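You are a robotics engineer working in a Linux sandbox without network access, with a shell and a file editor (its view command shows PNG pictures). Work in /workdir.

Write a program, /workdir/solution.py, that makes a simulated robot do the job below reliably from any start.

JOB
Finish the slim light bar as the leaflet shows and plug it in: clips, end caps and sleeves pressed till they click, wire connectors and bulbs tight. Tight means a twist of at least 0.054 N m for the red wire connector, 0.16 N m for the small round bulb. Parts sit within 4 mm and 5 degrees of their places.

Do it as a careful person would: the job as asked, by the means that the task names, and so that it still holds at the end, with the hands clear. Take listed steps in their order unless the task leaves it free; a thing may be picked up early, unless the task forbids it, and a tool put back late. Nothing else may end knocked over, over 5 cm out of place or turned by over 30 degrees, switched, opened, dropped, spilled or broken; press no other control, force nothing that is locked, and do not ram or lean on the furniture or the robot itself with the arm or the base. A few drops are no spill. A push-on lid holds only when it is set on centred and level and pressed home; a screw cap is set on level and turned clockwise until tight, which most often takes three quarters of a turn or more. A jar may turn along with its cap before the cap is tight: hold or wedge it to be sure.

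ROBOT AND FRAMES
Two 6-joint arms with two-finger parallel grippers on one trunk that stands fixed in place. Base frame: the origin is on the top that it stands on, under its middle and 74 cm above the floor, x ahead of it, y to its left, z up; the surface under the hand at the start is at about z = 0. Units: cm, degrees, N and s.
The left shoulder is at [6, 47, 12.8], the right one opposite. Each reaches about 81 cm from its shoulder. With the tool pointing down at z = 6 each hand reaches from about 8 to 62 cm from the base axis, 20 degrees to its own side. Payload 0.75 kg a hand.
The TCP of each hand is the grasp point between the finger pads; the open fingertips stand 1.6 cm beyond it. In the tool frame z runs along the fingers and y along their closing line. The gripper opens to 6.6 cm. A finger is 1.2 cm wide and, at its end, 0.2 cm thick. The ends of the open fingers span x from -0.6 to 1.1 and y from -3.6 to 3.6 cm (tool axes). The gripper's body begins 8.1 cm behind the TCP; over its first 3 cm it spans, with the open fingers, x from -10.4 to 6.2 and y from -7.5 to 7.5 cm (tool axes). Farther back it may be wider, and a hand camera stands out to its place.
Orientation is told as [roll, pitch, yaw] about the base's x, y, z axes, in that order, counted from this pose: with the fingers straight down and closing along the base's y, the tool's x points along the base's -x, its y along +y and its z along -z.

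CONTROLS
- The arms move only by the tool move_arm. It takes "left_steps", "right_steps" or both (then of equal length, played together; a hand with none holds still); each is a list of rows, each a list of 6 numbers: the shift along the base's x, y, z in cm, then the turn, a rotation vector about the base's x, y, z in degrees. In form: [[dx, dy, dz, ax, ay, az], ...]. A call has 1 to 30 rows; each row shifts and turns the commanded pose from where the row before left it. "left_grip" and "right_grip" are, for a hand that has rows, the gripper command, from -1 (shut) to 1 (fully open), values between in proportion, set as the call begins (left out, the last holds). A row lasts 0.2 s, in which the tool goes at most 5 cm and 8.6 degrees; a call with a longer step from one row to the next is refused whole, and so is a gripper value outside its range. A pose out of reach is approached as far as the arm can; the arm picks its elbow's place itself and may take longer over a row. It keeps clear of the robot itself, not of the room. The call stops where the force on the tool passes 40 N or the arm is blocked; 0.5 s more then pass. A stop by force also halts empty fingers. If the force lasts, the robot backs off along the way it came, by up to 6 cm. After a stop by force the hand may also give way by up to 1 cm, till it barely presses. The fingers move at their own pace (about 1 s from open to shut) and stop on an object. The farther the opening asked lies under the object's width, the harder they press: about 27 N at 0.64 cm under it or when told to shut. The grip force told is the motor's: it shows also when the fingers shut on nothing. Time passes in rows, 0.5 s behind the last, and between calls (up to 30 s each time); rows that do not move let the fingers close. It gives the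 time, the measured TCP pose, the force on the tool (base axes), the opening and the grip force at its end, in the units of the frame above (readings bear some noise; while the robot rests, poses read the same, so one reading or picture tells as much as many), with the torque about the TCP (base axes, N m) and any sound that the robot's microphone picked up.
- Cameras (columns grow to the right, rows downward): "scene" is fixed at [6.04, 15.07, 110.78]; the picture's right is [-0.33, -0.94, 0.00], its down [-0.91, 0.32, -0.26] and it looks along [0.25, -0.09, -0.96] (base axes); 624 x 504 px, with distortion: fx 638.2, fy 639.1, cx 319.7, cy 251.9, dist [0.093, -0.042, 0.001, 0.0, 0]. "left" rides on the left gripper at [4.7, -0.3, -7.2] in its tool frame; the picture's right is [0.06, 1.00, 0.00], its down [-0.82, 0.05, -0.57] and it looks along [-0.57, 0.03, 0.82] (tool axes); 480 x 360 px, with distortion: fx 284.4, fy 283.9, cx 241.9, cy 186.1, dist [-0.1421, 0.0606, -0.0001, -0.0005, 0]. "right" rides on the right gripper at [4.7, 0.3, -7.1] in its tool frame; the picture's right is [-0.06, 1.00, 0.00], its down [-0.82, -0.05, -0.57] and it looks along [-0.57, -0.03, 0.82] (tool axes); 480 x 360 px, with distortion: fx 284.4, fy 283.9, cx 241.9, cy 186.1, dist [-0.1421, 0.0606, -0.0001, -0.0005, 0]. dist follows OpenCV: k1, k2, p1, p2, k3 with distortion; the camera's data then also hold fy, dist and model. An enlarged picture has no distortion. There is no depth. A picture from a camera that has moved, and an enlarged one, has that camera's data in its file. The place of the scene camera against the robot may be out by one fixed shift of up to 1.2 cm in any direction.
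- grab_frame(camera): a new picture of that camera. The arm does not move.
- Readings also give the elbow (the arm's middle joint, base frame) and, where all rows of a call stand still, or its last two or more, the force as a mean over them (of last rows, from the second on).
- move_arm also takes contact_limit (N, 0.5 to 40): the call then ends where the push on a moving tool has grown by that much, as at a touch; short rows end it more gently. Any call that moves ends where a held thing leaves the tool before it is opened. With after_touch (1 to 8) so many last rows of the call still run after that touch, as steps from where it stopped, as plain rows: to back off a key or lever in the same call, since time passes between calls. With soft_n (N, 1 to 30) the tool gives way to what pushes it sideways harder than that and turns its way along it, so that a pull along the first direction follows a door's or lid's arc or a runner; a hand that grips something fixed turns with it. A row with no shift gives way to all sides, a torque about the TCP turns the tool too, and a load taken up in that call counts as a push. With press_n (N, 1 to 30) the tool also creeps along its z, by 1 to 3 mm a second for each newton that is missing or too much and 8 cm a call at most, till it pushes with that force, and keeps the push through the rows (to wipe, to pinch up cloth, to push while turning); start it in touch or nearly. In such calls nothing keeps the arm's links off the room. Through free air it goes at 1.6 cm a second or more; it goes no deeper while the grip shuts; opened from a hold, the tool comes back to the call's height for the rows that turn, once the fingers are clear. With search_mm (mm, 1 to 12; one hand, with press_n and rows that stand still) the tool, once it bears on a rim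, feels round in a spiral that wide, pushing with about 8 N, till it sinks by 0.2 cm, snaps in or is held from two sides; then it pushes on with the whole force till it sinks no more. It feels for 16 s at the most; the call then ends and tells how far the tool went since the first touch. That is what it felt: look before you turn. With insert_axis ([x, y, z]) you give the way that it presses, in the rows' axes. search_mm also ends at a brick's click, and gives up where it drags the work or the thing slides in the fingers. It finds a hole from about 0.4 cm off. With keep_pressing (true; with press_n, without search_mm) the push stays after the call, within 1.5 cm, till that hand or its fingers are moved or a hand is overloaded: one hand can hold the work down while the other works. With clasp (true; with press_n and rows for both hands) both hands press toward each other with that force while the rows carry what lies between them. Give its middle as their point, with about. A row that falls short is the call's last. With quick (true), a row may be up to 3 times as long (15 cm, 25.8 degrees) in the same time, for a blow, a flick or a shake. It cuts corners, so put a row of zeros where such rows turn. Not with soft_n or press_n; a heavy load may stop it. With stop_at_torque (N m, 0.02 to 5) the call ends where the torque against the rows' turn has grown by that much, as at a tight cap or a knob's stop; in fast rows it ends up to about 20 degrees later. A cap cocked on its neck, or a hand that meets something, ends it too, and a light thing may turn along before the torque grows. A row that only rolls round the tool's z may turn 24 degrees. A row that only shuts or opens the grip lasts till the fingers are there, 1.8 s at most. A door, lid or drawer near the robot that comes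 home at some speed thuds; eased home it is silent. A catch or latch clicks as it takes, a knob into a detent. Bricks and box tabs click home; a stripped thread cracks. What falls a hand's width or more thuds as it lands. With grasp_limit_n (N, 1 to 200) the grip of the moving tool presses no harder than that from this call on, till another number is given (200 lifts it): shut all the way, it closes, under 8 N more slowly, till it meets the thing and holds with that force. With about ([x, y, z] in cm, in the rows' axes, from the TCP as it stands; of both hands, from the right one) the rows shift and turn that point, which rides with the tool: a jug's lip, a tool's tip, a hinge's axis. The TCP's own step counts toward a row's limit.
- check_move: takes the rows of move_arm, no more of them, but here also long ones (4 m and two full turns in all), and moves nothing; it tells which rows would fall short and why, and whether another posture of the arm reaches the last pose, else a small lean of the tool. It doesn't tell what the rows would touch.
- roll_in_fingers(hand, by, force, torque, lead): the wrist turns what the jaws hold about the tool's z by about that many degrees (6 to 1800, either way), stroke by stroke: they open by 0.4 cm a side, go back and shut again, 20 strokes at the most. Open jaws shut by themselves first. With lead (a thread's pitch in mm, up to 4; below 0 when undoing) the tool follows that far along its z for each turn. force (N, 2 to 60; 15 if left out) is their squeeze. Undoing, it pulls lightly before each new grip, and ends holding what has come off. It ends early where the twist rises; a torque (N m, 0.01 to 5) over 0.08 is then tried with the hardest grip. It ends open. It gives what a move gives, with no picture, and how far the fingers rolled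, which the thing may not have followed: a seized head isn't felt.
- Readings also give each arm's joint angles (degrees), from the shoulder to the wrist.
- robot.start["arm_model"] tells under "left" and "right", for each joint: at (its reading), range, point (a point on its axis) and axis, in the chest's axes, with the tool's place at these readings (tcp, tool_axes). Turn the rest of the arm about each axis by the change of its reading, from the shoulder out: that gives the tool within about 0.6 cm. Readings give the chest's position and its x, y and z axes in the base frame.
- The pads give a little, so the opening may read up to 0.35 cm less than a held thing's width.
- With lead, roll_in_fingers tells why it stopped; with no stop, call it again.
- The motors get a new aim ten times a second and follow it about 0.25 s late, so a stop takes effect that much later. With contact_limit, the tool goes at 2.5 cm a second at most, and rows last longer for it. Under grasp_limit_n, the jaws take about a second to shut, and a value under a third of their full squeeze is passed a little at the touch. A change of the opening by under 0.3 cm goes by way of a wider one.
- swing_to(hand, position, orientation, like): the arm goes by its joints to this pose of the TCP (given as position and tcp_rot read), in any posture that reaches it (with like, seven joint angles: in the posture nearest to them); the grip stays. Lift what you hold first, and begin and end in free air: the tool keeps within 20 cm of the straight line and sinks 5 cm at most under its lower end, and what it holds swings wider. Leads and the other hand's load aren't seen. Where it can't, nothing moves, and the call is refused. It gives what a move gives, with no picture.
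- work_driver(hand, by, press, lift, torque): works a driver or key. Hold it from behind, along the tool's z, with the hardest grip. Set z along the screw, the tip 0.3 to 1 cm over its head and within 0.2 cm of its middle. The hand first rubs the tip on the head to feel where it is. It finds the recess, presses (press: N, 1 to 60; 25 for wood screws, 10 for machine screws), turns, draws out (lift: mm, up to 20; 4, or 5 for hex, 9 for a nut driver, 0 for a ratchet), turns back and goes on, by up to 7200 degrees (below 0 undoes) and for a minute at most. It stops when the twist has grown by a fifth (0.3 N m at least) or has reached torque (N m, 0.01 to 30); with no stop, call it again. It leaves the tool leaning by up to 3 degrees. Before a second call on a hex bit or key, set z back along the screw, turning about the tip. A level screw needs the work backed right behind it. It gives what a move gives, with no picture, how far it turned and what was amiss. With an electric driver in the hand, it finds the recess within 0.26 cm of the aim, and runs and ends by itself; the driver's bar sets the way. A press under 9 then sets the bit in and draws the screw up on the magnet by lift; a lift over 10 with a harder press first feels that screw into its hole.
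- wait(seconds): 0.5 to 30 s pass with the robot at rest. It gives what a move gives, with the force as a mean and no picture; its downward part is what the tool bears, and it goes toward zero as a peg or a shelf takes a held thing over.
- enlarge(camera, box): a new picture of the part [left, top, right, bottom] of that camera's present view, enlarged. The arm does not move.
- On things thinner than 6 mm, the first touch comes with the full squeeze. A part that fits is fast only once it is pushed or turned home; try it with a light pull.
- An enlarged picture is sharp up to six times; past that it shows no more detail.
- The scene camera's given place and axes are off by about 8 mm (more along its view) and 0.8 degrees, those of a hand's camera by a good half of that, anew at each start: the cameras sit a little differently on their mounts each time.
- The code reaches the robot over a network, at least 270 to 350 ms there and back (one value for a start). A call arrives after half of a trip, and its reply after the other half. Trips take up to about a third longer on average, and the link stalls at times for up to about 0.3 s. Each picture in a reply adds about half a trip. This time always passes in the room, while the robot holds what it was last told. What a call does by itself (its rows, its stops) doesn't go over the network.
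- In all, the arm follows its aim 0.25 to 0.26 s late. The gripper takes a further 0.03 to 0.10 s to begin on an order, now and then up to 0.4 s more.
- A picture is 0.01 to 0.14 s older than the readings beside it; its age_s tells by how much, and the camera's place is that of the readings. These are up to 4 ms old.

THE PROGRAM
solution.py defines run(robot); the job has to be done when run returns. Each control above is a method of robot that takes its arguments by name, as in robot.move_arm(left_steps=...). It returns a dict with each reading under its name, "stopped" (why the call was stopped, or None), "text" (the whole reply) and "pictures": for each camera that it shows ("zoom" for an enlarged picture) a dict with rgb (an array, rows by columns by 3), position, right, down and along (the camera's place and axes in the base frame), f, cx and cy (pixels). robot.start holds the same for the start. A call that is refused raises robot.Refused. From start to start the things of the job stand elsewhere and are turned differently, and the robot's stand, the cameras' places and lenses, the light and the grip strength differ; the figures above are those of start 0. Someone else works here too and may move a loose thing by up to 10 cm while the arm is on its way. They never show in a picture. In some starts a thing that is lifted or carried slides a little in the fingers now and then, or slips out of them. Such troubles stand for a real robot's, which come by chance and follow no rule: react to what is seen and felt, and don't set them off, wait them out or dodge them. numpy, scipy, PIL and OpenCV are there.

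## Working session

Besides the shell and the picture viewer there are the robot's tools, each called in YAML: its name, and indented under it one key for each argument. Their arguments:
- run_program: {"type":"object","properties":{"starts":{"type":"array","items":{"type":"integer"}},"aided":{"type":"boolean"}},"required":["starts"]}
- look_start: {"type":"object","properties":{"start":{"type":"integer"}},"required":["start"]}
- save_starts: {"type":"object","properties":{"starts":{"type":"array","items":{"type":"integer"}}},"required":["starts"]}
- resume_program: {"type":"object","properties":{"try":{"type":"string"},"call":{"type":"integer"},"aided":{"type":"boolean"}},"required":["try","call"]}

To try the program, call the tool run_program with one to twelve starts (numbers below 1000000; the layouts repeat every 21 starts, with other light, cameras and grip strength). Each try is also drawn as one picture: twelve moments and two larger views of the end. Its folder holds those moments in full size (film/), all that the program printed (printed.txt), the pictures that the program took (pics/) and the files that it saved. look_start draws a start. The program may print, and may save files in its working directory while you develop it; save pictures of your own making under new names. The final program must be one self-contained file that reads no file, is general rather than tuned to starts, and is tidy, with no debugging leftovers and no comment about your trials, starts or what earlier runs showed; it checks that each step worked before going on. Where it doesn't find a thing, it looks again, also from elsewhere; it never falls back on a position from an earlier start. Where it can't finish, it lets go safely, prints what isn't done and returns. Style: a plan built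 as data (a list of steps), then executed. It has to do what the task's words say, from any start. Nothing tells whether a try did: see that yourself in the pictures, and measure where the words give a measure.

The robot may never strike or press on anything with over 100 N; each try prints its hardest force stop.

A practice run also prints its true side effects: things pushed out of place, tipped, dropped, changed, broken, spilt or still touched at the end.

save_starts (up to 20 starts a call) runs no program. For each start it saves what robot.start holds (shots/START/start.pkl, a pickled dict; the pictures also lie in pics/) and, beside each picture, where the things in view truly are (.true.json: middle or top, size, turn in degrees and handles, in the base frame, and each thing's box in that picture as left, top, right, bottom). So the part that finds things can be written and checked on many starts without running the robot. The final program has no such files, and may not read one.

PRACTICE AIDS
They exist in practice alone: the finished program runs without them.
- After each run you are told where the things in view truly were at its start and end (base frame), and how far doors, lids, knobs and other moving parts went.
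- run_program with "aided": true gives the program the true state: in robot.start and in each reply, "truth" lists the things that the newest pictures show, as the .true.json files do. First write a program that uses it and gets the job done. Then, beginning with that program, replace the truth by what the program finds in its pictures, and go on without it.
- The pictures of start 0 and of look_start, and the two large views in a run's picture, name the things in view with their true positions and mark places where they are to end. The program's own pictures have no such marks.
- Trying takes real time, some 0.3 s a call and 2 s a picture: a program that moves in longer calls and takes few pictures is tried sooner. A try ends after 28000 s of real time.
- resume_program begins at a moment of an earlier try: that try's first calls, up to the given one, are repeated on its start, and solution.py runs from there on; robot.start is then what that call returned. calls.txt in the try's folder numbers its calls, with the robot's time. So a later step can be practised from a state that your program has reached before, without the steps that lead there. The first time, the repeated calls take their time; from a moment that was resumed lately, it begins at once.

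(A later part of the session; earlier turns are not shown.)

```bash
cd /workdir/dev; cat 70_job.py
```

```text
# ---------------------------------------------------------------- looking and getting about

BAR = placed(BOARD + FRAME + CHANNEL)
VIEWS = [(44, 32, 34, 60), (40, 32, 30, 30), (40, 24, 34, 0),
         (36, 20, 34, -135), (36, 20, 30, -165), (32, 24, 34, -180)]
PARK, REST = (20, 45, 24, 0), (21, 24, 32, 0)


def view_pose(arm, x, y, z, yaw):
    """A pose with the fingers down, in the robot's base; mirrored for the right arm."""
    return pose((x, arm.sign * y, z), turn_z(arm.sign * yaw) @ DOWN)


class Observer:
    """Keeps track of the bar, the hands and the parts."""

    def __init__(self, robot):
        self.arms = [Arm(robot, side) for side in ("left", "right")]
        self.table = None
        self.random = np.random.default_rng(0)

    def swing(self, arm, view):
        arm.follow(eased(arm.q, arm.linkage.joints(view_pose(arm, *view)), arm.linkage))

    def other_views(self):
        return VIEWS + self.random.uniform((-10, -4, -6, -4), (0, 12, -2, 12), np.shape(VIEWS))

    def survey(self, views):
        """Looks over the table with both hands, finds the bar and learns where each hand truly is."""
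        sets = {}
        self.swing(self.arms[0], PARK)
        for arm in self.arms[::-1]:
            sets[arm], arm.calibration = [], None
            for view in views:
                self.swing(arm, view)
                sets[arm].append(arm.look())
            if arm is self.arms[1]:
                self.swing(arm, PARK)
        pictures = [picture for own in sets.values() for picture in own]
        base = inverse(rough_bar(pictures))
        for arm, own in sets.items():
            self.calibrate(arm, own, base)
        self.table = Table(self.arms[0].calibration.base(), [arm.linkage.shoulder for arm in self.arms])
        self.table.find_leaflet(pictures)
        self.table.find_clutter(pictures)
        for kind in KINDS:
            self.table.find(kind, pictures)
        LOG("survey", PARTS(self))

    def calibrate(self, arm, pictures, base):
        known = arm.calibration = Calibration(arm.linkage, arm.told_mount, base)
        known.learn(None, fit_model([(picture, known.mount()) for picture in pictures], finger_outline(arm.gap),
                                    np.eye(4), known.doubt(None)))
        for picture in pictures:
            picture.screens = moved(fingers(arm.gap), inverse(known.mount()))
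        for picture in sorted(pictures, key=lambda p: -Outline(p, BAR, inverse(known.camera(p.q))).weights.sum()):
            fit = fit_model([(picture, known.camera(picture.q))], BAR, np.eye(4), known.doubt(picture.q))
            LOG("   bar %.2f/%.0f/%.1f" % (fit.quality, fit.support, fit.strain))
            if fit.quality > 0.5 and fit.support > 32 and (fit.strain < 2.5 or len(known.records) < 3):
                known.learn(picture.q, fit)
        if len(known.records) < 3:
            raise Trouble("the bar was not found")
        for picture in pictures:
            picture.camera = known.camera(picture.q)
        arm.tints = surface_tints(pictures)
        for picture in pictures:
            picture.tints = arm.tints

    def observe(self, arm):
        """A picture. What it shows of the bar goes into the calibration and sets the camera's pose."""
        picture = arm.look()
        known, things, sights = arm.calibration, self.table.things(), [(picture, picture.camera)]
        fit = fit_model(sights, BAR, np.eye(4), known.doubt(arm.q, (0.08, 0.2)), things, count=0)
        if fit.quality < 0.6:
            wide = fit_model(sights, BAR, np.eye(4), known.doubt(arm.q, (0.3, 0.5)), things, count=2)
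            LOG("   bar narrow %.2f wide %.2f" % (fit.quality, wide.quality))
            fit = wide if wide.quality > fit.quality + 0.1 else fit
        LOG("   bar %.2f/%.0f/%.1f" % (fit.quality, fit.support, fit.strain),
            step_to(inverse(fit.frame) @ arm.tool, arm.tool))
        SHOW("bar", picture, BAR, inverse(picture.camera) @ fit.frame, things)
        if fit.quality > 0.45 and fit.support > 32:
            known.anchor(arm.q, fit)
            picture.camera = known.camera(arm.q)
        return picture

    def park(self, arm, view=PARK):
        parked = arm.calibration.base() @ view_pose(arm, *view)
        if length(arm.tool[:3, 3] - parked[:3, 3]) > 8:
            arm.follow(way_to(arm, Relief(self.table.model()), parked))

    def travel(self, arm, goal, gap=None):
        for other in self.arms:
            other.calibration.local = np.eye(4)
            if other is not arm:
                self.park(other)
        arm.follow(way_to(arm, Relief(self.table.model()), goal), gap=gap)

    def sight(self, arm, part):
        """Finds a loose part anew in a close picture."""
        picture = self.observe(arm)
        seen = self.table.judge(part.kind, [picture], self.table.model([part])[1:], part.frame)
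        LOG("   sight %.2f" % seen.trust, step_to(seen.frame, part.frame), TRUTH(self, part, seen.frame))
        SHOW("sight", picture, part.kind.model, inverse(picture.camera) @ seen.frame)
        if seen.trust < 0.3:
            part.state = "lost"
            raise Trouble(f"the {part.kind.name} is not where it was")
        part.frame, part.trust = seen.frame, seen.trust

    def feel(self, arm):
        """Measures how the held part lies in the fingers, where it may have slid or turned."""
        picture, kind, mount = self.observe(arm), arm.part.kind, arm.calibration.mount()
        picture.screens = moved(fingers(arm.gap), inverse(mount))
        around = moved(self.table.model(), inverse(arm.tool))

        def fitted(guess, spread, count):
            return fit_model([(picture, mount)], kind.model, guess, adjoint(inverse(guess)) @ np.diag(spread),
                             around, count=count)
        slight = (0.12, 0.04, 0.12, 1, 2, 1)
        fit = fitted(arm.hold, slight, 2 if arm.clearness == 1 else 0)
        if fit.quality < arm.clearness - 0.07:
            wide = fitted(arm.hold, (0.5, 0.05, 0.5, 2, 10, 2), 3)
            LOG("   feel narrow %.2f wide %.2f" % (fit.quality, wide.quality), step_to(wide.frame, arm.hold))
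            if wide.quality > fit.quality + 0.1 and wide.support > 0.9 * fit.support:
                fit = fitted(wide.frame, slight, 0)
        LOG("   feel %.2f/%.0f/%.1f" % (fit.quality, fit.support, fit.strain), step_to(fit.frame, arm.hold),
            TRUTH(self, arm.part, arm.tool @ fit.frame))
        SHOW("feel", picture, kind.model, inverse(mount) @ fit.frame, moved(around, inverse(fit.frame)))
        if fit.extent > 12:  # else it is hidden, and taken to lie as before
            if fit.quality < 0.3:
                raise Trouble(f"the {kind.name} is not seen in the fingers")
            arm.hold, arm.clearness = fit.frame, fit.quality

    def look_around(self, place):
        """Pictures of a place from a few sides."""
        relief, pictures = Relief(self.table.model()), []
        views = [(arm, pose(place, turn_z(yaw) @ turn_y(lean) @ DOWN) @ pose((3.6, 0, -18)))
                 for arm in self.arms for yaw in range(0, 360, 30) for lean in (-30, -15, 0, 15, 30)]
        costs = [effort(arm, relief, shifted(tool, -3 * Z), Arm.OPEN, 4) for arm, tool in views]
        arm = views[np.argmin(costs)][0]
        for index in np.argsort(costs):
            eye = (views[index][1] @ arm.calibration.mount())[:3, 3]
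            if (views[index][0] is arm and costs[index] < 20 and len(pictures) < 3
                    and all(length(eye - picture.camera[:3, 3]) > 8 for picture in pictures)):
                self.travel(arm, views[index][1], Arm.OPEN)
                pictures.append(self.observe(arm))
        return pictures

    def look_over(self):
        """New pictures of the whole table, each time from other places."""
        pictures = []
        for arm, view in product(self.arms, self.other_views()):
            self.travel(arm, arm.calibration.base() @ view_pose(arm, *view), Arm.OPEN)
            pictures.append(self.observe(arm))
        return pictures

    def seek(self, kind):
        """Looks for the missing or doubtful parts of a kind: around where they last were, then everywhere."""
        table = self.table
        lost = table.of(kind, "lost") + [part for part in table.of(kind, "loose") if part.trust < 0.48]
        table.parts = [part for part in table.parts if part not in lost]
        for part in lost if kind is not COVER else []:  # from near by, one of its holes looks like the next
            pictures = self.look_around(part.middle * (1, 1, 0))
            seen = table.judge(kind, pictures, table.model()[1:], part.frame)
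            LOG("seek there", seen.middle, seen.trust)
            if seen.trust > 0.55:
                table.parts.append(seen)
            else:
                table.find(kind, pictures)
                LOG("seek near", [(p.middle, round(p.trust, 2)) for p in table.last])
        if table.missing(kind):
            table.find(kind, self.look_over())
            LOG("seek all", [(p.middle, round(p.trust, 2)) for p in table.last])


# ---------------------------------------------------------------- handling the parts

class Worker(Observer):
    def __init__(self, robot):
        super().__init__(robot)
        self.fitted = {}  # for each step that was begun, its part
        self.finished = set()
        self.unheard = 0  # latches that were pressed again without a click

    def stations(self, relief):
        """Clear, level spots between the arms, the best first."""
        table = self.table
        spots = carry(table.base, list(product(np.arange(11, 32, 1.5), np.arange(-12, 13, 1.5), [0])))
        spots[:, 2] = table.floors.height(spots)
        rim = [2.2 * turn_z(angle)[:, 0] for angle in range(0, 360, 45)]
        level = np.all([table.floors.height(spots + way) == spots[:, 2] for way in rim], 0)
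        room = sum(relief.height(spots, margin) <= spots[:, 2] + 1 for margin in (3, 4, 5, 6.5, 8))
        cost = np.linalg.norm(spots - carry(table.base, (21, 0, 0)), axis=1) / 5 - room
        return [spots[i] for i in np.argsort(cost) if level[i] and room[i]]

    def route(self, part, step):
        """The first carry toward a part's place. Where that pays, it is put down on the way, turned or stood up."""
        kind, relief = part.kind, Relief(self.table.model([part]))
        start = Stop(relief, spins(kind, part.frame))
        onward = [(Stop(relief, spins(kind, pose(step.place)), step.entry + 1), None)]
        best = best_carry(self.arms, kind, start, onward)
        spots = self.stations(relief)[:1] if kind not in (COVER, PLUG) else []
        upright = [kind.resting(*spot, yaw) for spot in spots for yaw in range(0, 180, 30 if kind.turns else 180)]
        if kind is PLUG:  # its cord keeps it beside the outlet
            spots = [(-11, y, BOARD_TOP) for y in (-26, -21)]
        rest = np.argmax([abs(turn(rest)[2] @ part.frame[2, :3]) for rest in kind.rests])
        as_it_lies = [kind.resting(*spot, yaw, rest) for spot in spots for yaw in range(0, 360, 30)]
        near = [frame for frame in as_it_lies if angle_between(frame[:3, 2], part.frame[:3, 2]) < 65]
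        for frames, enough in ((upright, 8), (near, 25), (as_it_lies, 55)):
            if best.cost > enough:
                stops = [Stop(relief, spins(kind, frame)) for frame in frames]
                carries = [best_carry(self.arms, kind, stop, onward, best.cost) for stop in stops]
                onward += [(stop, after) for stop, after in zip(stops, carries) if after.arm]
                best = best_carry(self.arms, kind, start, onward)
        return best

    def pick(self, arm, part, grasp, slack=0.45):
        """Lifts a loose part, which may turn out narrower than the grasp by the slack."""
        arm.shunned.append(part.frame @ grasp.frame)  # till this has worked
        self.travel(arm, within_reach(arm, backed(part.frame @ grasp.frame, 8)), Arm.OPEN)
        self.sight(arm, part)
        top = carry(part.frame, part.kind.points)[:, 2].max()
        tool = part.frame @ grasp.frame
        above = (top + 0.9 - carry(tool, FINGER[:4])[:, 2].min()) / -tool[2, 2]
        arm.follow(arm.line(backed(tool, above)))
        self.sight(arm, part)
        tool = part.frame @ grasp.frame
        part.state = "lost"  # till the fingers have it
        arm.follow(arm.line(backed(tool, above - 0.5), 0.2), gap=grasp.opening)
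        arm.follow(arm.line(tool, 0.5))
        arm.grip(0)
        LOG("   gripped", arm.gap, arm.reply[arm.side + "_grasp_force"], step_to(arm.tool, tool))
        if not -slack < arm.gap - grasp.width < 0.25:
            raise Trouble(f"the fingers missed the {part.kind.name}")
        hold = inverse(arm.tool) @ part.frame
        arm.part, arm.hold, arm.clearness = part, shifted(hold, -carry(hold, part.kind.middle)[1] * Y), 1
        part.state, arm.taken = "held", arm.tool
        arm.follow(arm.line(shifted(arm.tool, 3 * Z)))

    def draw_out(self, part):
        """Takes a part that no proper grasp reaches as if it were round, and leaves it on a clear spot."""
        relief, points = Relief(self.table.model([part])), carry(part.frame, part.kind.points) - part.middle
        width = min(2 * np.linalg.norm(points[:, :2], axis=1).max(), 5.8)
        lump = replace(part.kind, turns=0, grips=[(UPRIGHT, 0.3 * Z, width, 0.9)])
        ends = [(Stop(relief, spins(lump, pose(spot - points[:, 2].min() * Z))), None)
                for spot in self.stations(relief)[:1]]
        plan = best_carry(self.arms, lump, Stop(relief, spins(lump, pose(part.middle))), ends)
        LOG("draw out", ROUTE(plan))
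        if not plan.arm or part.kind in (COVER, PLUG):
            raise Trouble(f"no way was found to bring the {part.kind.name} to its place")
        arm, end = plan.arm, plan.end @ plan.grasp.frame
        self.pick(arm, part, Grasp(inverse(part.frame) @ plan.start @ plan.grasp.frame, width), width - 0.8)
        self.travel(arm, shifted(end, 2.5 * Z))
        self.observe(arm)
        arm.follow(arm.line(shifted(end, 0.1 * Z), 0.5))
        self.release(arm, "lost")

    def poise(self, arm, goals, height):
        """Brings the held part to stand so high over the easiest of these poses, and gives that pose."""
        relief, opening = Relief(self.table.model()), Grasp(inverse(arm.hold), arm.gap).opening
        costs = [effort(arm, relief, goal @ inverse(arm.hold), opening, height + 0.5, spare=0)
                 + math.radians(length(step_to(goal, arm.held)[3:])) * arm.part.kind.radius / 40 for goal in goals]
        goal = goals[np.argmin(costs)]
        LOG("poise", round(min(costs), 1), six_of(goal))
        if min(costs) == math.inf:
            raise Trouble(f"the {arm.part.kind.name} lies badly in the fingers")
        self.travel(arm, shifted(goal, (height + 2) * Z) @ inverse(arm.hold))
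        for extra in (0.8, 0):
            self.feel(arm)
            arm.follow(arm.line(shifted(goal, (height + extra) * Z) @ inverse(arm.hold), 0.5))
        self.feel(arm)
        return goal

    def release(self, arm, state, frame=None):
        part = arm.part
        part.frame, part.state, arm.part = arm.held if frame is None else frame, state, None
        self.let_go(arm)

    def let_go(self, arm):
        arm.grip(min(arm.gap + 1.2, Arm.OPEN))
        arm.follow(arm.line(within_reach(arm, backed(arm.tool, 4), 20)))

    def put_down(self, arm, goals):
        goal = self.poise(arm, goals, 0.5)
        arm.push(shifted(goal, -0.1 * Z) @ inverse(arm.hold), 1)
        LOG("   put down", step_to(arm.held, goal), TRUTH(self, arm.part, arm.held))
        self.release(arm, "loose", shifted(arm.held, (goal - arm.held)[2, 3] * Z))

    def fetch(self, step):
        """Picks up the part that is most easily brought to the step's place, and gives the arm that holds it."""
        kind = step.kind
        for _ in range(4):
            self.seek(kind)
            routes = {part: self.route(part, step) for part in self.table.of(kind, "loose")}
            if not routes:
                raise Trouble(f"no {kind.name} was found")
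            in_the_way = [part for part in routes if length((part.middle - step.place)[:2]) <= kind.radius + 1]
            part = min(in_the_way or routes, key=lambda part: routes[part].cost)
            first = routes[part]
            LOG("route", kind.name, part.middle, ROUTE(first))
            if not first.arm:
                self.draw_out(part)
                continue
            part.frame = first.start
            self.pick(first.arm, part, first.grasp)
            self.feel(first.arm)
            first.arm.shunned.pop()
            if not first.after:
                return first.arm
            self.put_down(first.arm, spins(kind, first.end))
        raise Trouble(f"the {kind.name} could not be brought to its place")

    def press_home(self, arm, step, goal):
        """Sinks the part bit by bit and pushes harder only when it stalls. Tells whether it got home."""
        level, arm.clicked = 0, False
        for _ in range(20):
            before = arm.held[2, 3] - goal[2, 3]
            arm.push(shifted(goal, (before - np.clip(before, 0.15, 0.55)) * Z) @ inverse(arm.hold), step.pushes[level])
            LOG("push", step.pushes[level], step_to(arm.held, goal), arm.force, arm.clicked)
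            if step.clicks and arm.clicked:
                return True
            self.feel(arm)
            miss = step_to(arm.held, goal)
            LOG("felt", miss)
            if length(miss[:2]) > 0.7 or length(miss[3:5]) > 8:
                return False
            if miss[2] < 0.05 * step.pushes[level] and not step.clicks:
                return True
            if before - miss[2] < 0.15 or miss[2] < 0.15:
                level += 1
                on_rim = miss[2] > max(step.entry - 0.25, 0.35)
                if level == len(step.pushes) or on_rim and step.pushes[level] > 9:
                    return False
        return False

    def set_on(self, arm, step, goal):
        """Leads the cover in between the end caps and lets it slide down from there. Tells whether it got home.

        Steered all the way down, it would press on an end cap from the side and unlatch it.
        """
        for height in (step.entry - 1.1, 1.9, 0.6):
            arm.push(shifted(goal, height * Z) @ inverse(arm.hold), 0)
            self.feel(arm)
            LOG("set on", step_to(arm.held, goal), TRUTH(self, arm.part, arm.held))
            if length(step_to(arm.held, goal)[3:5]) > 1.8 or self.open_latches() > 0:
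                return False
            hold, arm.hold = arm.hold, inverse(arm.tool) @ goal
            arm.grip(Arm.OPEN)
            frame = self.settled(arm, goal)
            if carry(inverse(goal) @ frame, COVER.points)[:, 2].max() < COVER.points[:, 2].max() + 0.45:
                return True
            arm.follow(arm.line(frame @ inverse(hold), 0.5))
            arm.grip(0)
            arm.hold, arm.clearness = hold, 1
            self.feel(arm)
            arm.follow(arm.line(shifted(goal, (frame - goal)[2, 3] * Z + 0.4 * Z) @ inverse(arm.hold), 0.25))
            self.feel(arm)
        return False

    def settled(self, arm, goal):
        """Where the cover has come to rest: at home, or caught on the rails or the sockets."""
        picture = self.observe(arm)
        picture.screens = moved(fingers(arm.gap), inverse(arm.calibration.mount()))
        fits = [fit_model([(picture, picture.camera)], COVER.model, shifted(goal, height * Z),
                          np.diag([0.15, 0.1, 0.35, 1, 2, 0.3]), self.table.model(), count=1) for height in (0, 1, 2.2)]
        fit = max(fits, key=lambda fit: fit.quality)
        LOG("   settled", [("%.2f/%.0f" % (f.quality, f.support), step_to(f.frame, goal)) for f in fits], TRUTH(self, arm.part, fit.frame))
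        SHOW("settled", picture, COVER.model, inverse(picture.camera) @ fit.frame, moved(self.table.model(), inverse(fit.frame)))
        if fit.quality < 0.4:
            raise Trouble("the cover is not seen on the bar")
        return fit.frame

    def confirm(self, arm, goal):
        """Pushes on past the click and opens the fingers; again and harder if the latch lets go at that."""
        tool = goal @ inverse(arm.hold)
        for force in (6, 9, 14, 18):
            arm.grip(0)
            arm.push(shifted(tool, -0.15 * Z), force)
            LOG("confirm", force, step_to(arm.held, goal), arm.gap, arm.clicked, TRUTH(self, arm.part, arm.held))
            arm.grip(min(arm.gap + 1.2, Arm.OPEN))
            if arm.clicked:
                return
            arm.follow(arm.line(shifted(tool, 0.1 * Z), 0.2))  # the push may have slid the fingers down
        raise Trouble(f"the {arm.part.kind.name} does not stay latched")

    def insert(self, arm, step):
        for _ in range(4):
            goal = self.poise(arm, spins(step.kind, pose(step.place)), step.entry + 0.3)
            LOG("poised", step_to(arm.held, goal), arm.q)
            if (self.set_on if step.kind is COVER else self.press_home)(arm, step, goal):
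                if step.clicks:
                    self.confirm(arm, goal)
                self.fitted = {other: part for other, part in self.fitted.items() if part is not arm.part}
                self.fitted[step] = arm.part
                self.release(arm, "fitted", goal)
                return
            arm.follow(arm.line(shifted(goal, (step.entry + 1.5) * Z) @ inverse(arm.hold), 0.5))
            self.feel(arm)
            if step.kind is COVER and self.open_latches() > 0:
                break
        raise Trouble(f"the {step.kind.name} did not go home")

    def latching(self):
        return [part for step, part in self.fitted.items() if step.clicks and part.state == "fitted"]

    def open_latches(self):
        return len(self.latching()) - self.unheard - sum(arm.latches for arm in self.arms)

    def press_on(self, part, force):
        """Presses a fitted part with the shut fingertips, if they can get at it and it is still at its place."""
        seat, spot = part.frame, (2.45 * (part.kind is SLEEVE), 0, part.kind.points[:, 2].max())
        tips = Grasp(pose(spot, DOWN) @ pose((-PAD_X, 0, -FINGER[0, 2] - 0.4)), 0)
        stop = Stop(Relief(self.table.model([part])), [turned(seat, yaw * Z) for yaw in range(0, 360, 30)], 2)
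        arm = min(self.arms, key=lambda arm: stop.easiest(arm, tips)[0])
        cost, frame = stop.easiest(arm, tips)
        if cost == math.inf:
            return
        tool = frame @ tips.frame
        self.travel(arm, within_reach(arm, backed(tool, 4)), Arm.OPEN)
        self.sight(arm, part)
        if length(part.middle - carry(seat, part.kind.middle)) > 0.6:
            part.state = "loose"
            return
        part.frame = seat
        arm.follow(arm.line(backed(tool, 1), 0.5), gap=0)
        self.observe(arm)
        arm.follow(arm.line(tool, 0.5))
        arm.push(backed(tool, -0.5), force)
        LOG("press on", part.kind.name, force, step_to(arm.tool, tool), self.open_latches())
        arm.follow(arm.line(backed(tool, 2), 0.5))

    def mend_latches(self, place):
        """Presses on the parts around a place till each latch that was heard to let go has taken again."""
        parts = sorted(self.latching(), key=lambda part: (part.kind is CLIP, length(part.middle - place)))
        for force, part in product((6, 12, 18), parts):
            if self.open_latches() > 0 and part.state == "fitted":
                self.press_on(part, force)
        LOG("latches", self.open_latches(), self.unheard)
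        self.unheard += self.open_latches()

    def gauge(self, arm, part, step):
        """How far a threaded part has sunk below its place. If it is not seen there, it is lost."""
        picture, start = self.observe(arm), pose(step.place)
        fit = fit_model([(picture, picture.camera)], part.kind.model, shifted(start, -step.thread.pitch * Z),
                        np.diag([0.03, 0.03, 0.4, 0.5, 0.5, 0.01]), self.table.model([part]), count=1)
        LOG("   gauge %.2f/%.0f/%.1f" % (fit.quality, fit.support, fit.strain), step_to(fit.frame, start), TRUTH(self, part, fit.frame))
        SHOW("gauge", picture, part.kind.model, inverse(picture.camera) @ fit.frame)
        if fit.quality < 0.3:
            part.state = "lost"
            raise Trouble(f"the {part.kind.name} is not at its place")
        return start[2, 3] - fit.frame[2, 3]

    def tighten(self, part, step, fresh):
        """Screws a part down: a fresh one in long strokes, then in nudges till it bears the twist asked for."""
        thread, (_, touch, width, depth) = step.thread, step.kind.grips[0]
        opening = min(width + 1, Arm.OPEN)

        def grasp_pose(arm, angle):
            tool = pose(step.place + touch + (depth - thread.pitch * np.clip(angle / 360, 0, 2)) * Z, DOWN)
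            return turned(tool, Z * (arm.calibration.joints(tool)[5] + Arm.STROKE))
        arm = min(self.arms, key=lambda arm: max(65 - arm.joints(grasp_pose(arm, 0))[2], 0)
                  + length(arm.tool[:3, 3] - step.place) / 20)
        self.travel(arm, backed(grasp_pose(arm, 0), 4.5), opening)
        sunk = self.gauge(arm, part, step)
        angle, run = (0, thread.run) if fresh else (360 * sunk / thread.pitch, 0)
        arm.follow(arm.line(backed(grasp_pose(arm, angle), 2.8), 0.5))
        self.observe(arm)
        twists = [0, 0]
        for stroke in range(7):
            if stroke:
                arm.grip(opening)
                arm.roll(grasp_pose(arm, angle), -Arm.STROKE, quick=True)
            arm.follow(arm.line(grasp_pose(arm, angle), 0.5))
            arm.grip(0, thread.squeeze)
            LOG("grip", arm.gap, arm.reply[arm.side + "_grasp_force"], step_to(arm.tool, grasp_pose(arm, angle))[:3], TRUTH(self, part, part.frame))
            firm = arm.gap
            if abs(firm - width) > 0.4:
                break
            while arm.q[5] < Arm.STROKE - 12 and arm.gap > firm - 0.17:
                by = min(max(run - angle, 12), Arm.STROKE - arm.q[5])
                angle += by
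                arm.roll(grasp_pose(arm, angle), arm.q[5] + by, 7 if angle < 360 else 3)
                twists.append(arm.twist() - Arm.FRICTION if angle > run - 1 else 0)
                LOG("   twist", round(angle), round(arm.twist(), 3), arm.gap, step_to(arm.tool, grasp_pose(arm, angle))[:3], TRUTH(self, part, part.frame))
                if np.mean(twists[-3:]) > thread.torque and angle > run + 20:
                    self.let_go(arm)
                    if self.gauge(arm, part, step) < thread.pitch:
                        raise Trouble(f"the {step.kind.name} jammed before it was down")
                    part.frame = pose(np.subtract(step.place, 2 * thread.pitch * Z))
                    print(f"Tight: {step}, at {max(twists):.2f} N m.")
                    return
        raise Trouble(f"the {step.kind.name} did not get tight")

    def put_back(self, arm):
        """Lays the held part down where it was taken, also if it cannot be made out in the fingers."""
        try:
            self.put_down(arm, [arm.part.frame])
        except Trouble:
            if arm.gap > 0.5:
                self.travel(arm, shifted(arm.taken, 3 * Z))
                arm.follow(arm.line(shifted(arm.taken, 0.2 * Z), 0.5))
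                self.release(arm, "lost", arm.part.frame)

    def recover(self):
        """Frees the hands after a mishap."""
        for arm in self.arms if self.table else []:
            with suppress(Trouble):
                if arm.part:
                    arm.grip(0)
                    if arm.gap > 0.5:
                        self.put_back(arm)
            with suppress(Trouble):
                if arm.part:
                    self.release(arm, "lost")
                elif arm.tool[2, 3] < 16:
                    self.let_go(arm)

    def in_place(self, step):
        return step in self.fitted and self.fitted[step].state == "fitted"

    def undone(self, plan):
        return [step for step in plan if step not in self.finished or not self.in_place(step)]

    def perform(self, step):
        self.finished.discard(step)
        fresh = not self.in_place(step)
        if fresh:
            self.insert(self.fetch(step), step)
        if step.thread:
            self.tighten(self.fitted[step], step, fresh)
        self.finished.add(step)

    def attempt(self, action, *arguments):
        """Tells what went wrong, if anything did, once the hands are free again."""
        try:
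            action(*arguments)
        except (Trouble, ValueError) as trouble:
            LOG("TROUBLE", TRACE(trouble))
            print(f"Mishap: {trouble}.")
            self.recover()
            return Trouble(trouble)

    def prepare(self):
        """Finds the bar, if need be from other places, and then every part."""
        for views in (VIEWS, self.other_views(), self.other_views()):
            trouble = self.attempt(self.survey, views)
            if not trouble:
                break
        else:
            raise trouble
        for kind in KINDS:
            self.attempt(self.seek, kind)

    def execute(self, plan):
        """Always works on the first step that is not done, or has come undone."""
        tries = dict.fromkeys(plan, 0)
        while self.undone(plan):
            step = self.undone(plan)[0]
            BEGIN(self, step, tries[step])
            tries[step] += 1
            trouble = self.attempt(self.perform, step)
            for _ in range(3):
                if self.open_latches():
                    self.attempt(self.mend_latches, step.place)
            if step in self.undone(plan) and tries[step] >= 8:
                raise trouble or Trouble(f"the {step.kind.name} does not stay at its place")
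            if not trouble:
                for arm in self.arms:
                    arm.shunned = []

    def withdraw(self):
        for arm in self.arms * 2 if self.table else []:
            self.attempt(self.park, arm, REST)
```

View /workdir/runs/057_start20/film.png

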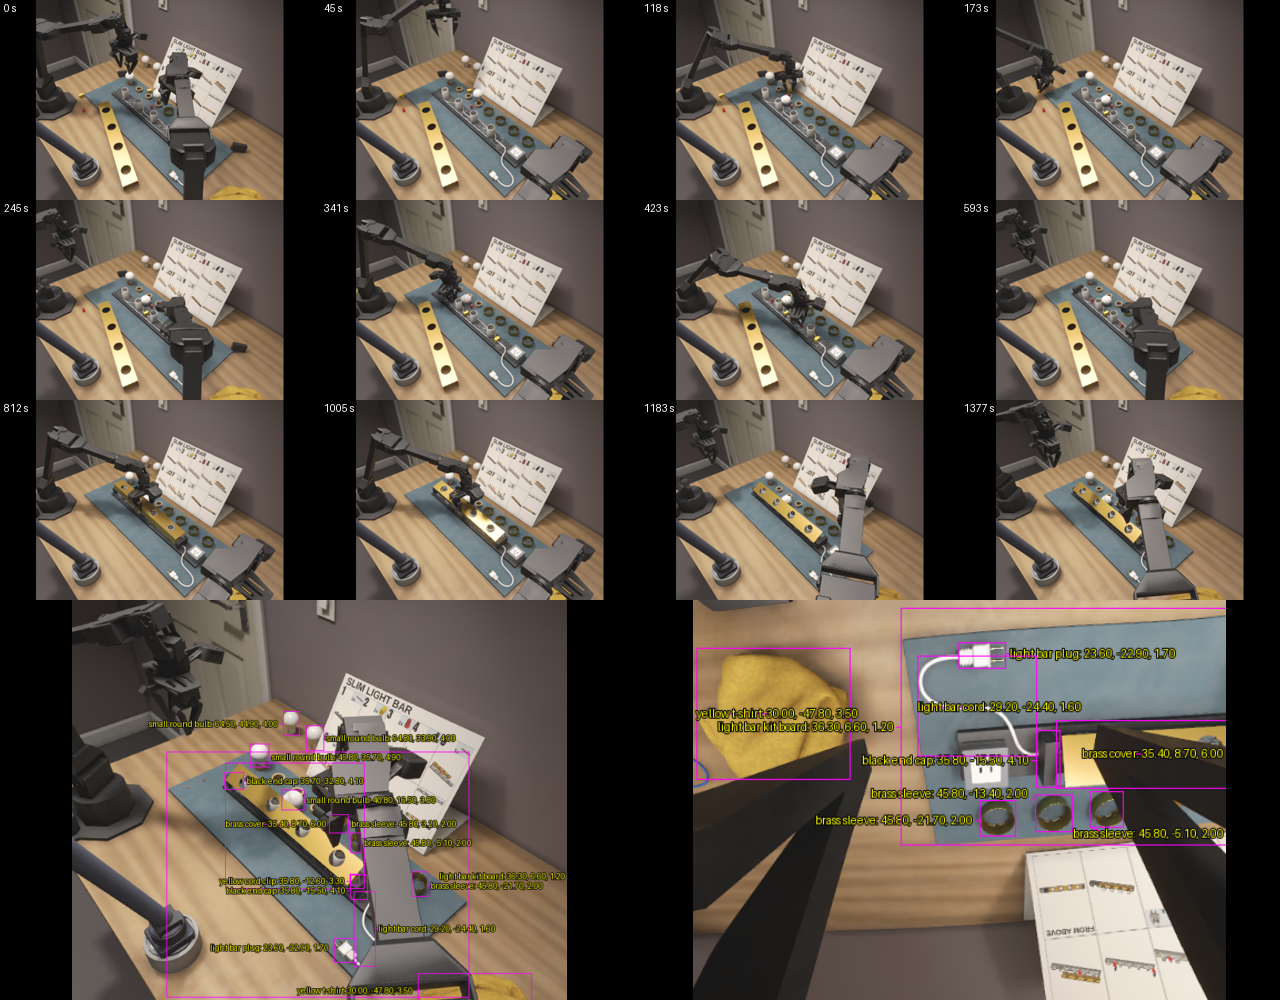

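```bash
cd /workdir/dev; cat e21.py; cat devrun.py; cat sh.py; cat ../runs/057_start20/calls.txt | awk '{print}' | sed -n 1,5p; wc -l ../runs/057_start20/calls.txt; ls ../runs/057_start20/pics | tail -5
```

```text
def run(robot):
    robot=Logged(robot); DEV['t0']=time.time()
    w=Worker(robot)
    try: w.prepare(); w.execute(PLAN[4:7])
    except (Trouble,TimeoutError) as e: print('not done',repr(e))
    LOG('END real %.0f'%(time.time()-DEV['t0']))


# ---- development harness
import pickle, time, os, copy, io, sys
np.set_printoptions(precision=2, suppress=True, linewidth=200)
DEV={}
def LOG(*a):
    r=DEV.get('robot')
    if not r: return print(*a)
    if 'f' not in DEV: DEV['f']=open('log.txt','w')
    print('%d %.0fs'%(r.n,r.t),*a,file=DEV['f'],flush=True)
def TRUTH(w,part,frame):
    r=DEV.get('robot')
    if not r or not r.truth: return ''
    if 'origin' not in DEV:
        p=[t for t in r.start['truth'] if 'plug' in t['name']]
        if not p: return ''
        DEV['origin']=np.array(p[0]['centre'][:2]+[0])+(12.2,31.4,0)
    tt=[t for t in r.truth if part.kind.name in t['name'] and 'centre' in t]
    if not tt: return 'no truth'
    c=carry(frame,(0,0,part.kind.points[:,2].max()/2))+DEV['origin']
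    t=min(tt,key=lambda t:length(c-t['centre']))
    return 'true-est %s yaw %.1f/%.1f tilt %.1f/%.1f'%(t['centre']-c,t.get('yaw',0),heading(frame[:,0]),t.get('tilt',0),angle_between(frame[:3,2],Z))
class Logged:
    def __init__(s, robot):
        s._r=robot; s.start=robot.start; s.Refused=robot.Refused; s.n=0; s.t=0; s.truth=robot.start.get('truth'); DEV['robot']=s
    def __getattr__(s, name):
        f=getattr(s._r,name)
        def call(**kw):
            if time.time()>DEV.get('limit',1e18): raise TimeoutError()
            r=f(**kw); s.n+=1; s.t=r.get('t',s.t)
            if 'truth' in r: s.truth=r['truth']
            if 'calls' not in DEV: DEV['calls']=open('calls.pkl','wb'); pickle.dump(('start',{},{k:v for k,v in s.start.items() if k not in('pictures','text')}),DEV['calls'])
            pickle.dump((name,kw,{k:v for k,v in r.items() if k not in('pictures','text')}),DEV['calls']); DEV['calls'].flush()
            odd={k:v for k,v in r.items() if not k.startswith(('left','right','chest')) and k not in('t','text','pictures','truth','taken') and v is not None}
            odd={k:v for k,v in odd.items() if not k.startswith(('stops so','stopped in'))}
            if odd: LOG('      >>',name,odd)
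            return r
        return call
SHARED={k.name:k for k in KINDS}
class P(pickle.Pickler):
    def persistent_id(s,o):
        if isinstance(o,Kind): return o.name
        if isinstance(o,Logged): return 'robot'
        if isinstance(o,Step) and o in PLAN: return 'step %d'%PLAN.index(o)
        if isinstance(o,type) and o.__name__ in globals() and globals()[o.__name__] is o: return 'class '+o.__name__
class U(pickle.Unpickler):
    def persistent_load(s,i): return DEV.get('robot') if i=='robot' else PLAN[int(i[5:])] if i.startswith('step ') else globals()[i[6:]] if i.startswith('class ') else SHARED[i]
def checkpoint(w,name):
    r=DEV['robot']
    with open('cp_%s.pkl'%name,'wb') as f: P(f).dump((w,r.n,DEV.get('origin')))
    LOG('checkpoint',name,'call',r.n)
def restore(path):
    w,n,o=U(open(path,'rb')).load(); r=DEV.get('robot')
    if o is not None: DEV['origin']=o
    if not hasattr(w,'fitted'):
        w.fitted={}; w.unheard=0
        for step in PLAN:
            for p in w.table.of(step.kind,'fitted'):
                if length((p.middle-step.place)[:2])<1: w.fitted[step]=p
        w.finished=set(w.fitted)
        for a in w.arms: a.latches=0; a.clicked=False
        w.arms[0].latches=len(w.latching())
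    if r:
        r.n=n
        for a in w.arms:
            if a.side+'_position' in r.start: a.take(r.start)
    return w
def PARTS(w):
    return ''.join('\n      %s %s %.2f %s'%(p.kind.name,p.middle,p.trust,TRUTH(w,p,p.frame)) for p in w.table.parts)
def SHOW(tag,pic,model,T,others=()):
    r=DEV.get('robot')
    if not r: return
    k=2 if tag=='bar' else 3; im=(255*(pic.rgb/255)**0.75).astype(np.uint8); im=cv2.resize(im,None,fx=k,fy=k,interpolation=cv2.INTER_CUBIC)
    o=Outline(pic,model,T,others,spacing=3); px=pic.project(carry(T,o.points))
    for u,v in px: cv2.circle(im,(int(((u+.5)*k-.5)*16),int(((v+.5)*k-.5)*16)),14,(0,255,0),-1,cv2.LINE_AA,4)
    if len(px):
        c=(px.min(0)+px.max(0))/2*k; h=max((px.max(0)-px.min(0)).max()*k/2+50,150); a=np.maximum(c-(h*1.33,h),0).astype(int); b=(c+(h*1.33,h)).astype(int); im=im[a[1]:b[1],a[0]:b[0]]
    os.makedirs('ov',exist_ok=True); cv2.imwrite('ov/%03d_%s.jpg'%(r.n,tag),im[...,::-1],[1,92])
def say(r):
    return ' | '.join(l for l in r['text'].split('\n') if not l.startswith(('left_','right_','chest','t:','left joints','right joints')))
def near(name,y):
    return min([x for x in DEV['robot'].truth if name in x['name'] and 'centre' in x] or [dict(centre=[0,0,0],yaw=0)],key=lambda x:length(np.subtract(x['centre'][:2],(DEV['origin'][0],DEV['origin'][1]+y))))
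def ROUTE(c):
    if not c.arm: return 'INF'
    out=[]; tot=c.cost
    while c:
        g=c.grasp.frame; out.append('%s%d%s'%(c.arm.side[0].upper(),angle_between(g[:3,2],-Z)+.5,'' if abs(g[2,0])<.01 else 'u' if g[2,0]>0 else 'd')); c=c.after
    return '%s(%.0f)'%('+'.join(out),tot)
def BEGIN(w,step,n):
    k=PLAN.index(step)
    if not n: checkpoint(w,str(k)); DEV['limit']=time.time()+(1500 if step.kind in (COVER,PLUG) else 1100)
    LOG('STEP',k,step.kind.name,np.array(step.place),'try',n,'real %.0f'%(time.time()-DEV['t0']))
def TRACE(e):
    import traceback
    return e if isinstance(e,Trouble) else traceback.format_exc()
# usage: sh.py run [n|list of picture numbers] : contact sheet of the program's pictures
import sys,glob,cv2,numpy as np,os
from PIL import Image
d='/workdir/runs/'+sys.argv[1]+('/' if '/' in sys.argv[1] else '/pics/')
fs=sorted(glob.glob(d+'*.png')+glob.glob(d+'*.jpg'),key=lambda f:int(os.path.basename(f).split('_')[0]))
a=sys.argv[2:]
if len(a)==1 and a[0].startswith('-'): fs=fs[int(a[0]):]
elif a: fs=[f for f in fs if str(int(os.path.basename(f).split('_')[0])) in a]
n=len(fs); cols=1 if n==1 else 2 if n<=4 else 3 if n<=9 else 4
sc=min(1500/cols/480,2.2); ims=[]
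for f in fs:
    im=np.array(Image.open(f).convert('RGB')); im=(255*(im/255)**0.8).astype(np.uint8); k=min(sc*480/im.shape[1],sc*360/im.shape[0]); im=cv2.resize(im,None,fx=k,fy=k,interpolation=cv2.INTER_CUBIC)
    cv2.putText(im,os.path.basename(f),(4,16),0,0.5,(255,255,0),1,cv2.LINE_AA); ims.append(im)
h=max(i.shape[0] for i in ims);w=max(i.shape[1] for i in ims);W=np.zeros((h*((n+cols-1)//cols),w*cols,3),np.uint8)
for k,i in enumerate(ims): W[k//cols*h:k//cols*h+i.shape[0],k%cols*w:k%cols*w+i.shape[1]]=i
Image.fromarray(W).save('/workdir/pics/a.png')
1 4.1 s move_arm
2 8.2 s move_arm
3 8.5 s grab_frame
4 11.7 s move_arm
5 12.1 s grab_frame
602 ../runs/057_start20/calls.txt
650_right.png
652_right.json
652_right.png
654_right.json
654_right.png
```

```bash
cd /workdir/dev; awk '$2>740 && $2<1100' ../runs/057_start20/calls.txt | awk '{printf "%s:%s:%s ", $1,$2,substr($4,1,4)}'; echo; ls ../runs/057_start20/pics | grep png | tr '\n' ' '; ls ../runs/057_start20/film
```

```text
323:741.1:move 324:742.9:move 325:745.1:move 326:745.5:grab 327:751.0:move 328:751.4:grab 329:754.1:move 330:754.4:grab 331:756.9:move 332:757.2:grab 333:760.8:move 334:761.1:grab 335:764.6:move 336:765.0:grab 337:768.3:move 338:768.6:grab 339:771.4:move 340:771.7:grab 341:774.2:move 342:774.5:grab 343:778.0:move 344:778.3:grab 345:781.4:move 346:781.8:grab 347:785.1:move 348:785.4:grab 349:788.1:move 350:788.4:grab 351:790.8:move 352:791.1:grab 353:794.7:move 354:795.0:grab 355:798.1:move 356:798.5:grab 357:801.8:move 358:802.1:grab 359:805.1:move 360:805.4:grab 361:807.9:move 362:808.3:grab 363:811.9:move 364:812.3:grab 365:816.0:move 366:816.3:grab 367:817.8:move 368:822.3:move 369:822.6:grab 370:825.5:move 371:825.9:grab 372:828.2:move 373:828.6:grab 374:831.4:move 375:833.6:move 376:835.8:move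 377:836.9:move 378:839.1:move 379:841.6:move 380:842.0:grab 381:844.9:move 382:845.2:grab 383:848.0:move 384:851.1:move 385:852.9:move 386:855.1:move 387:855.5:grab 388:861.1:move 389:861.5:grab 390:864.1:move 391:864.5:grab 392:867.0:move 393:867.3:grab 394:870.9:move 395:871.2:grab 396:874.4:move 397:874.8:grab 398:878.1:move 399:878.5:grab 400:881.2:move 401:881.5:grab 402:884.0:move 403:884.3:grab 404:887.7:move 405:888.1:grab 406:890.1:move 407:890.4:grab 408:893.6:move 409:895.4:move 410:895.7:grab 411:899.4:move 412:899.8:grab 413:903.1:move 414:903.5:grab 415:907.3:move 416:907.6:grab 417:909.6:move 418:914.5:move 419:914.9:grab 420:918.1:move 421:918.4:grab 422:920.9:move 423:921.3:grab 424:924.1:move 425:925.2:move 426:927.5:move 427:928.5:move 428:930.7:move 429:935.8:move 430:936.2:grab 431:939.8:move 432:940.1:grab 433:942.8:move 434:945.4:move 435:948.2:move 436:953.5:move 437:953.9:grab 438:956.8:move 439:957.1:grab 440:960.1:move 441:963.1:move 442:964.9:move 443:966.9:move 444:967.3:grab 445:972.7:move 446:973.1:grab 447:975.7:move 448:976.0:grab 449:978.5:move 450:978.9:grab 451:982.4:move 452:982.7:grab 453:984.8:move 454:985.2:grab 455:988.4:move 456:990.2:move 457:990.5:grab 458:994.0:move 459:994.4:grab 460:997.8:move 461:998.1:grab 462:1001.5:move 463:1001.8:grab 464:1004.8:move 465:1006.6:move 466:1006.9:grab 467:1010.3:move 468:1010.7:grab 469:1014.6:move 470:1015.0:grab 471:1016.8:move 472:1017.1:grab 473:1020.4:move 474:1022.1:move 475:1022.4:grab 476:1025.6:move 477:1025.9:grab 478:1029.6:move 479:1029.9:grab 480:1033.7:move 481:1034.7:move 482:1036.4:move 483:1038.7:move 484:1045.5:move 485:1047.6:move 486:1047.9:grab 487:1051.2:move 488:1051.6:grab 489:1055.3:move 490:1055.7:grab 491:1063.4:move 492:1064.7:move 493:1065.0:grab 494:1069.2:move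 495:1069.5:grab 496:1072.8:move 497:1073.2:grab 498:1080.4:move 499:1083.3:move 500:1087.5:move 501:1087.9:grab 502:1091.1:move 503:1091.4:grab 504:1095.0:move 505:1095.3:grab 
000_left.png 000_right.png 000_scene.png 004_right.png 006_right.png 009_right.png 012_right.png 014_right.png 017_right.png 023_left.png 025_left.png 028_left.png 031_left.png 033_left.png 036_left.png 040_left.png 043_left.png 049_left.png 053_left.png 055_left.png 058_left.png 060_left.png 070_left.png 073_left.png 079_left.png 083_left.png 085_left.png 087_left.png 096_right.png 098_right.png 104_right.png 106_right.png 109_right.png 111_right.png 113_right.png 128_left.png 131_left.png 136_left.png 139_left.png 141_left.png 143_left.png 145_left.png 147_left.png 153_left.png 155_left.png 178_left.png 181_left.png 183_left.png 188_left.png 191_left.png 193_left.png 195_left.png 197_left.png 199_left.png 201_left.png 203_left.png 205_left.png 212_right.png 215_right.png 236_right.png 240_left.png 242_left.png 247_left.png 251_left.png 253_left.png 255_left.png 257_left.png 259_left.png 261_left.png 271_right.png 273_right.png 278_right.png 280_right.png 282_right.png 284_right.png 287_right.png 289_right.png 298_left.png 301_left.png 306_left.png 308_left.png 310_left.png 312_left.png 314_left.png 316_left.png 319_left.png 321_left.png 323_left.png 325_left.png 327_left.png 329_left.png 331_left.png 333_left.png 335_left.png 337_left.png 339_left.png 342_left.png 344_left.png 346_left.png 348_left.png 351_left.png 353_left.png 355_left.png 363_left.png 365_left.png 370_left.png 372_left.png 374_left.png 376_left.png 378_left.png 380_left.png 383_left.png 385_left.png 387_left.png 389_left.png 391_left.png 393_left.png 395_left.png 397_left.png 399_left.png 401_left.png 403_left.png 405_left.png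 407_left.png 410_left.png 412_left.png 415_left.png 417_left.png 419_left.png 426_left.png 428_left.png 434_left.png 436_left.png 438_left.png 440_left.png 442_left.png 444_left.png 446_left.png 448_left.png 450_left.png 452_left.png 454_left.png 457_left.png 459_left.png 462_left.png 464_left.png 467_left.png 469_left.png 471_left.png 478_left.png 480_left.png 486_left.png 488_left.png 493_left.png 495_left.png 497_left.png 499_left.png 501_left.png 503_left.png 506_left.png 508_left.png 510_left.png 512_left.png 516_left.png 518_left.png 520_left.png 522_left.png 525_left.png 527_left.png 529_left.png 536_left.png 538_left.png 540_left.png 544_left.png 546_left.png 548_left.png 552_right.png 554_right.png 556_right.png 558_right.png 560_right.png 562_right.png 567_left.png 569_left.png 571_left.png 573_left.png 575_left.png 577_left.png 581_right.png 583_right.png 585_right.png 588_right.png 590_right.png 592_right.png 596_left.png 598_left.png 600_left.png 603_left.png 605_left.png 607_left.png 612_right.png 614_right.png 616_right.png 619_right.png 621_right.png 623_right.png 627_left.png 629_left.png 631_left.png 634_left.png 637_left.png 639_left.png 643_right.png 645_right.png 647_right.png 650_right.png 652_right.png 654_right.png 00_0s.png
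01_45s.png
02_118s.png
03_173s.png
04_245s.png
05_341s.png
06_423s.png
07_593s.png
08_812s.png
09_1005s.png
10_1183s.png
11_1377s.png
```

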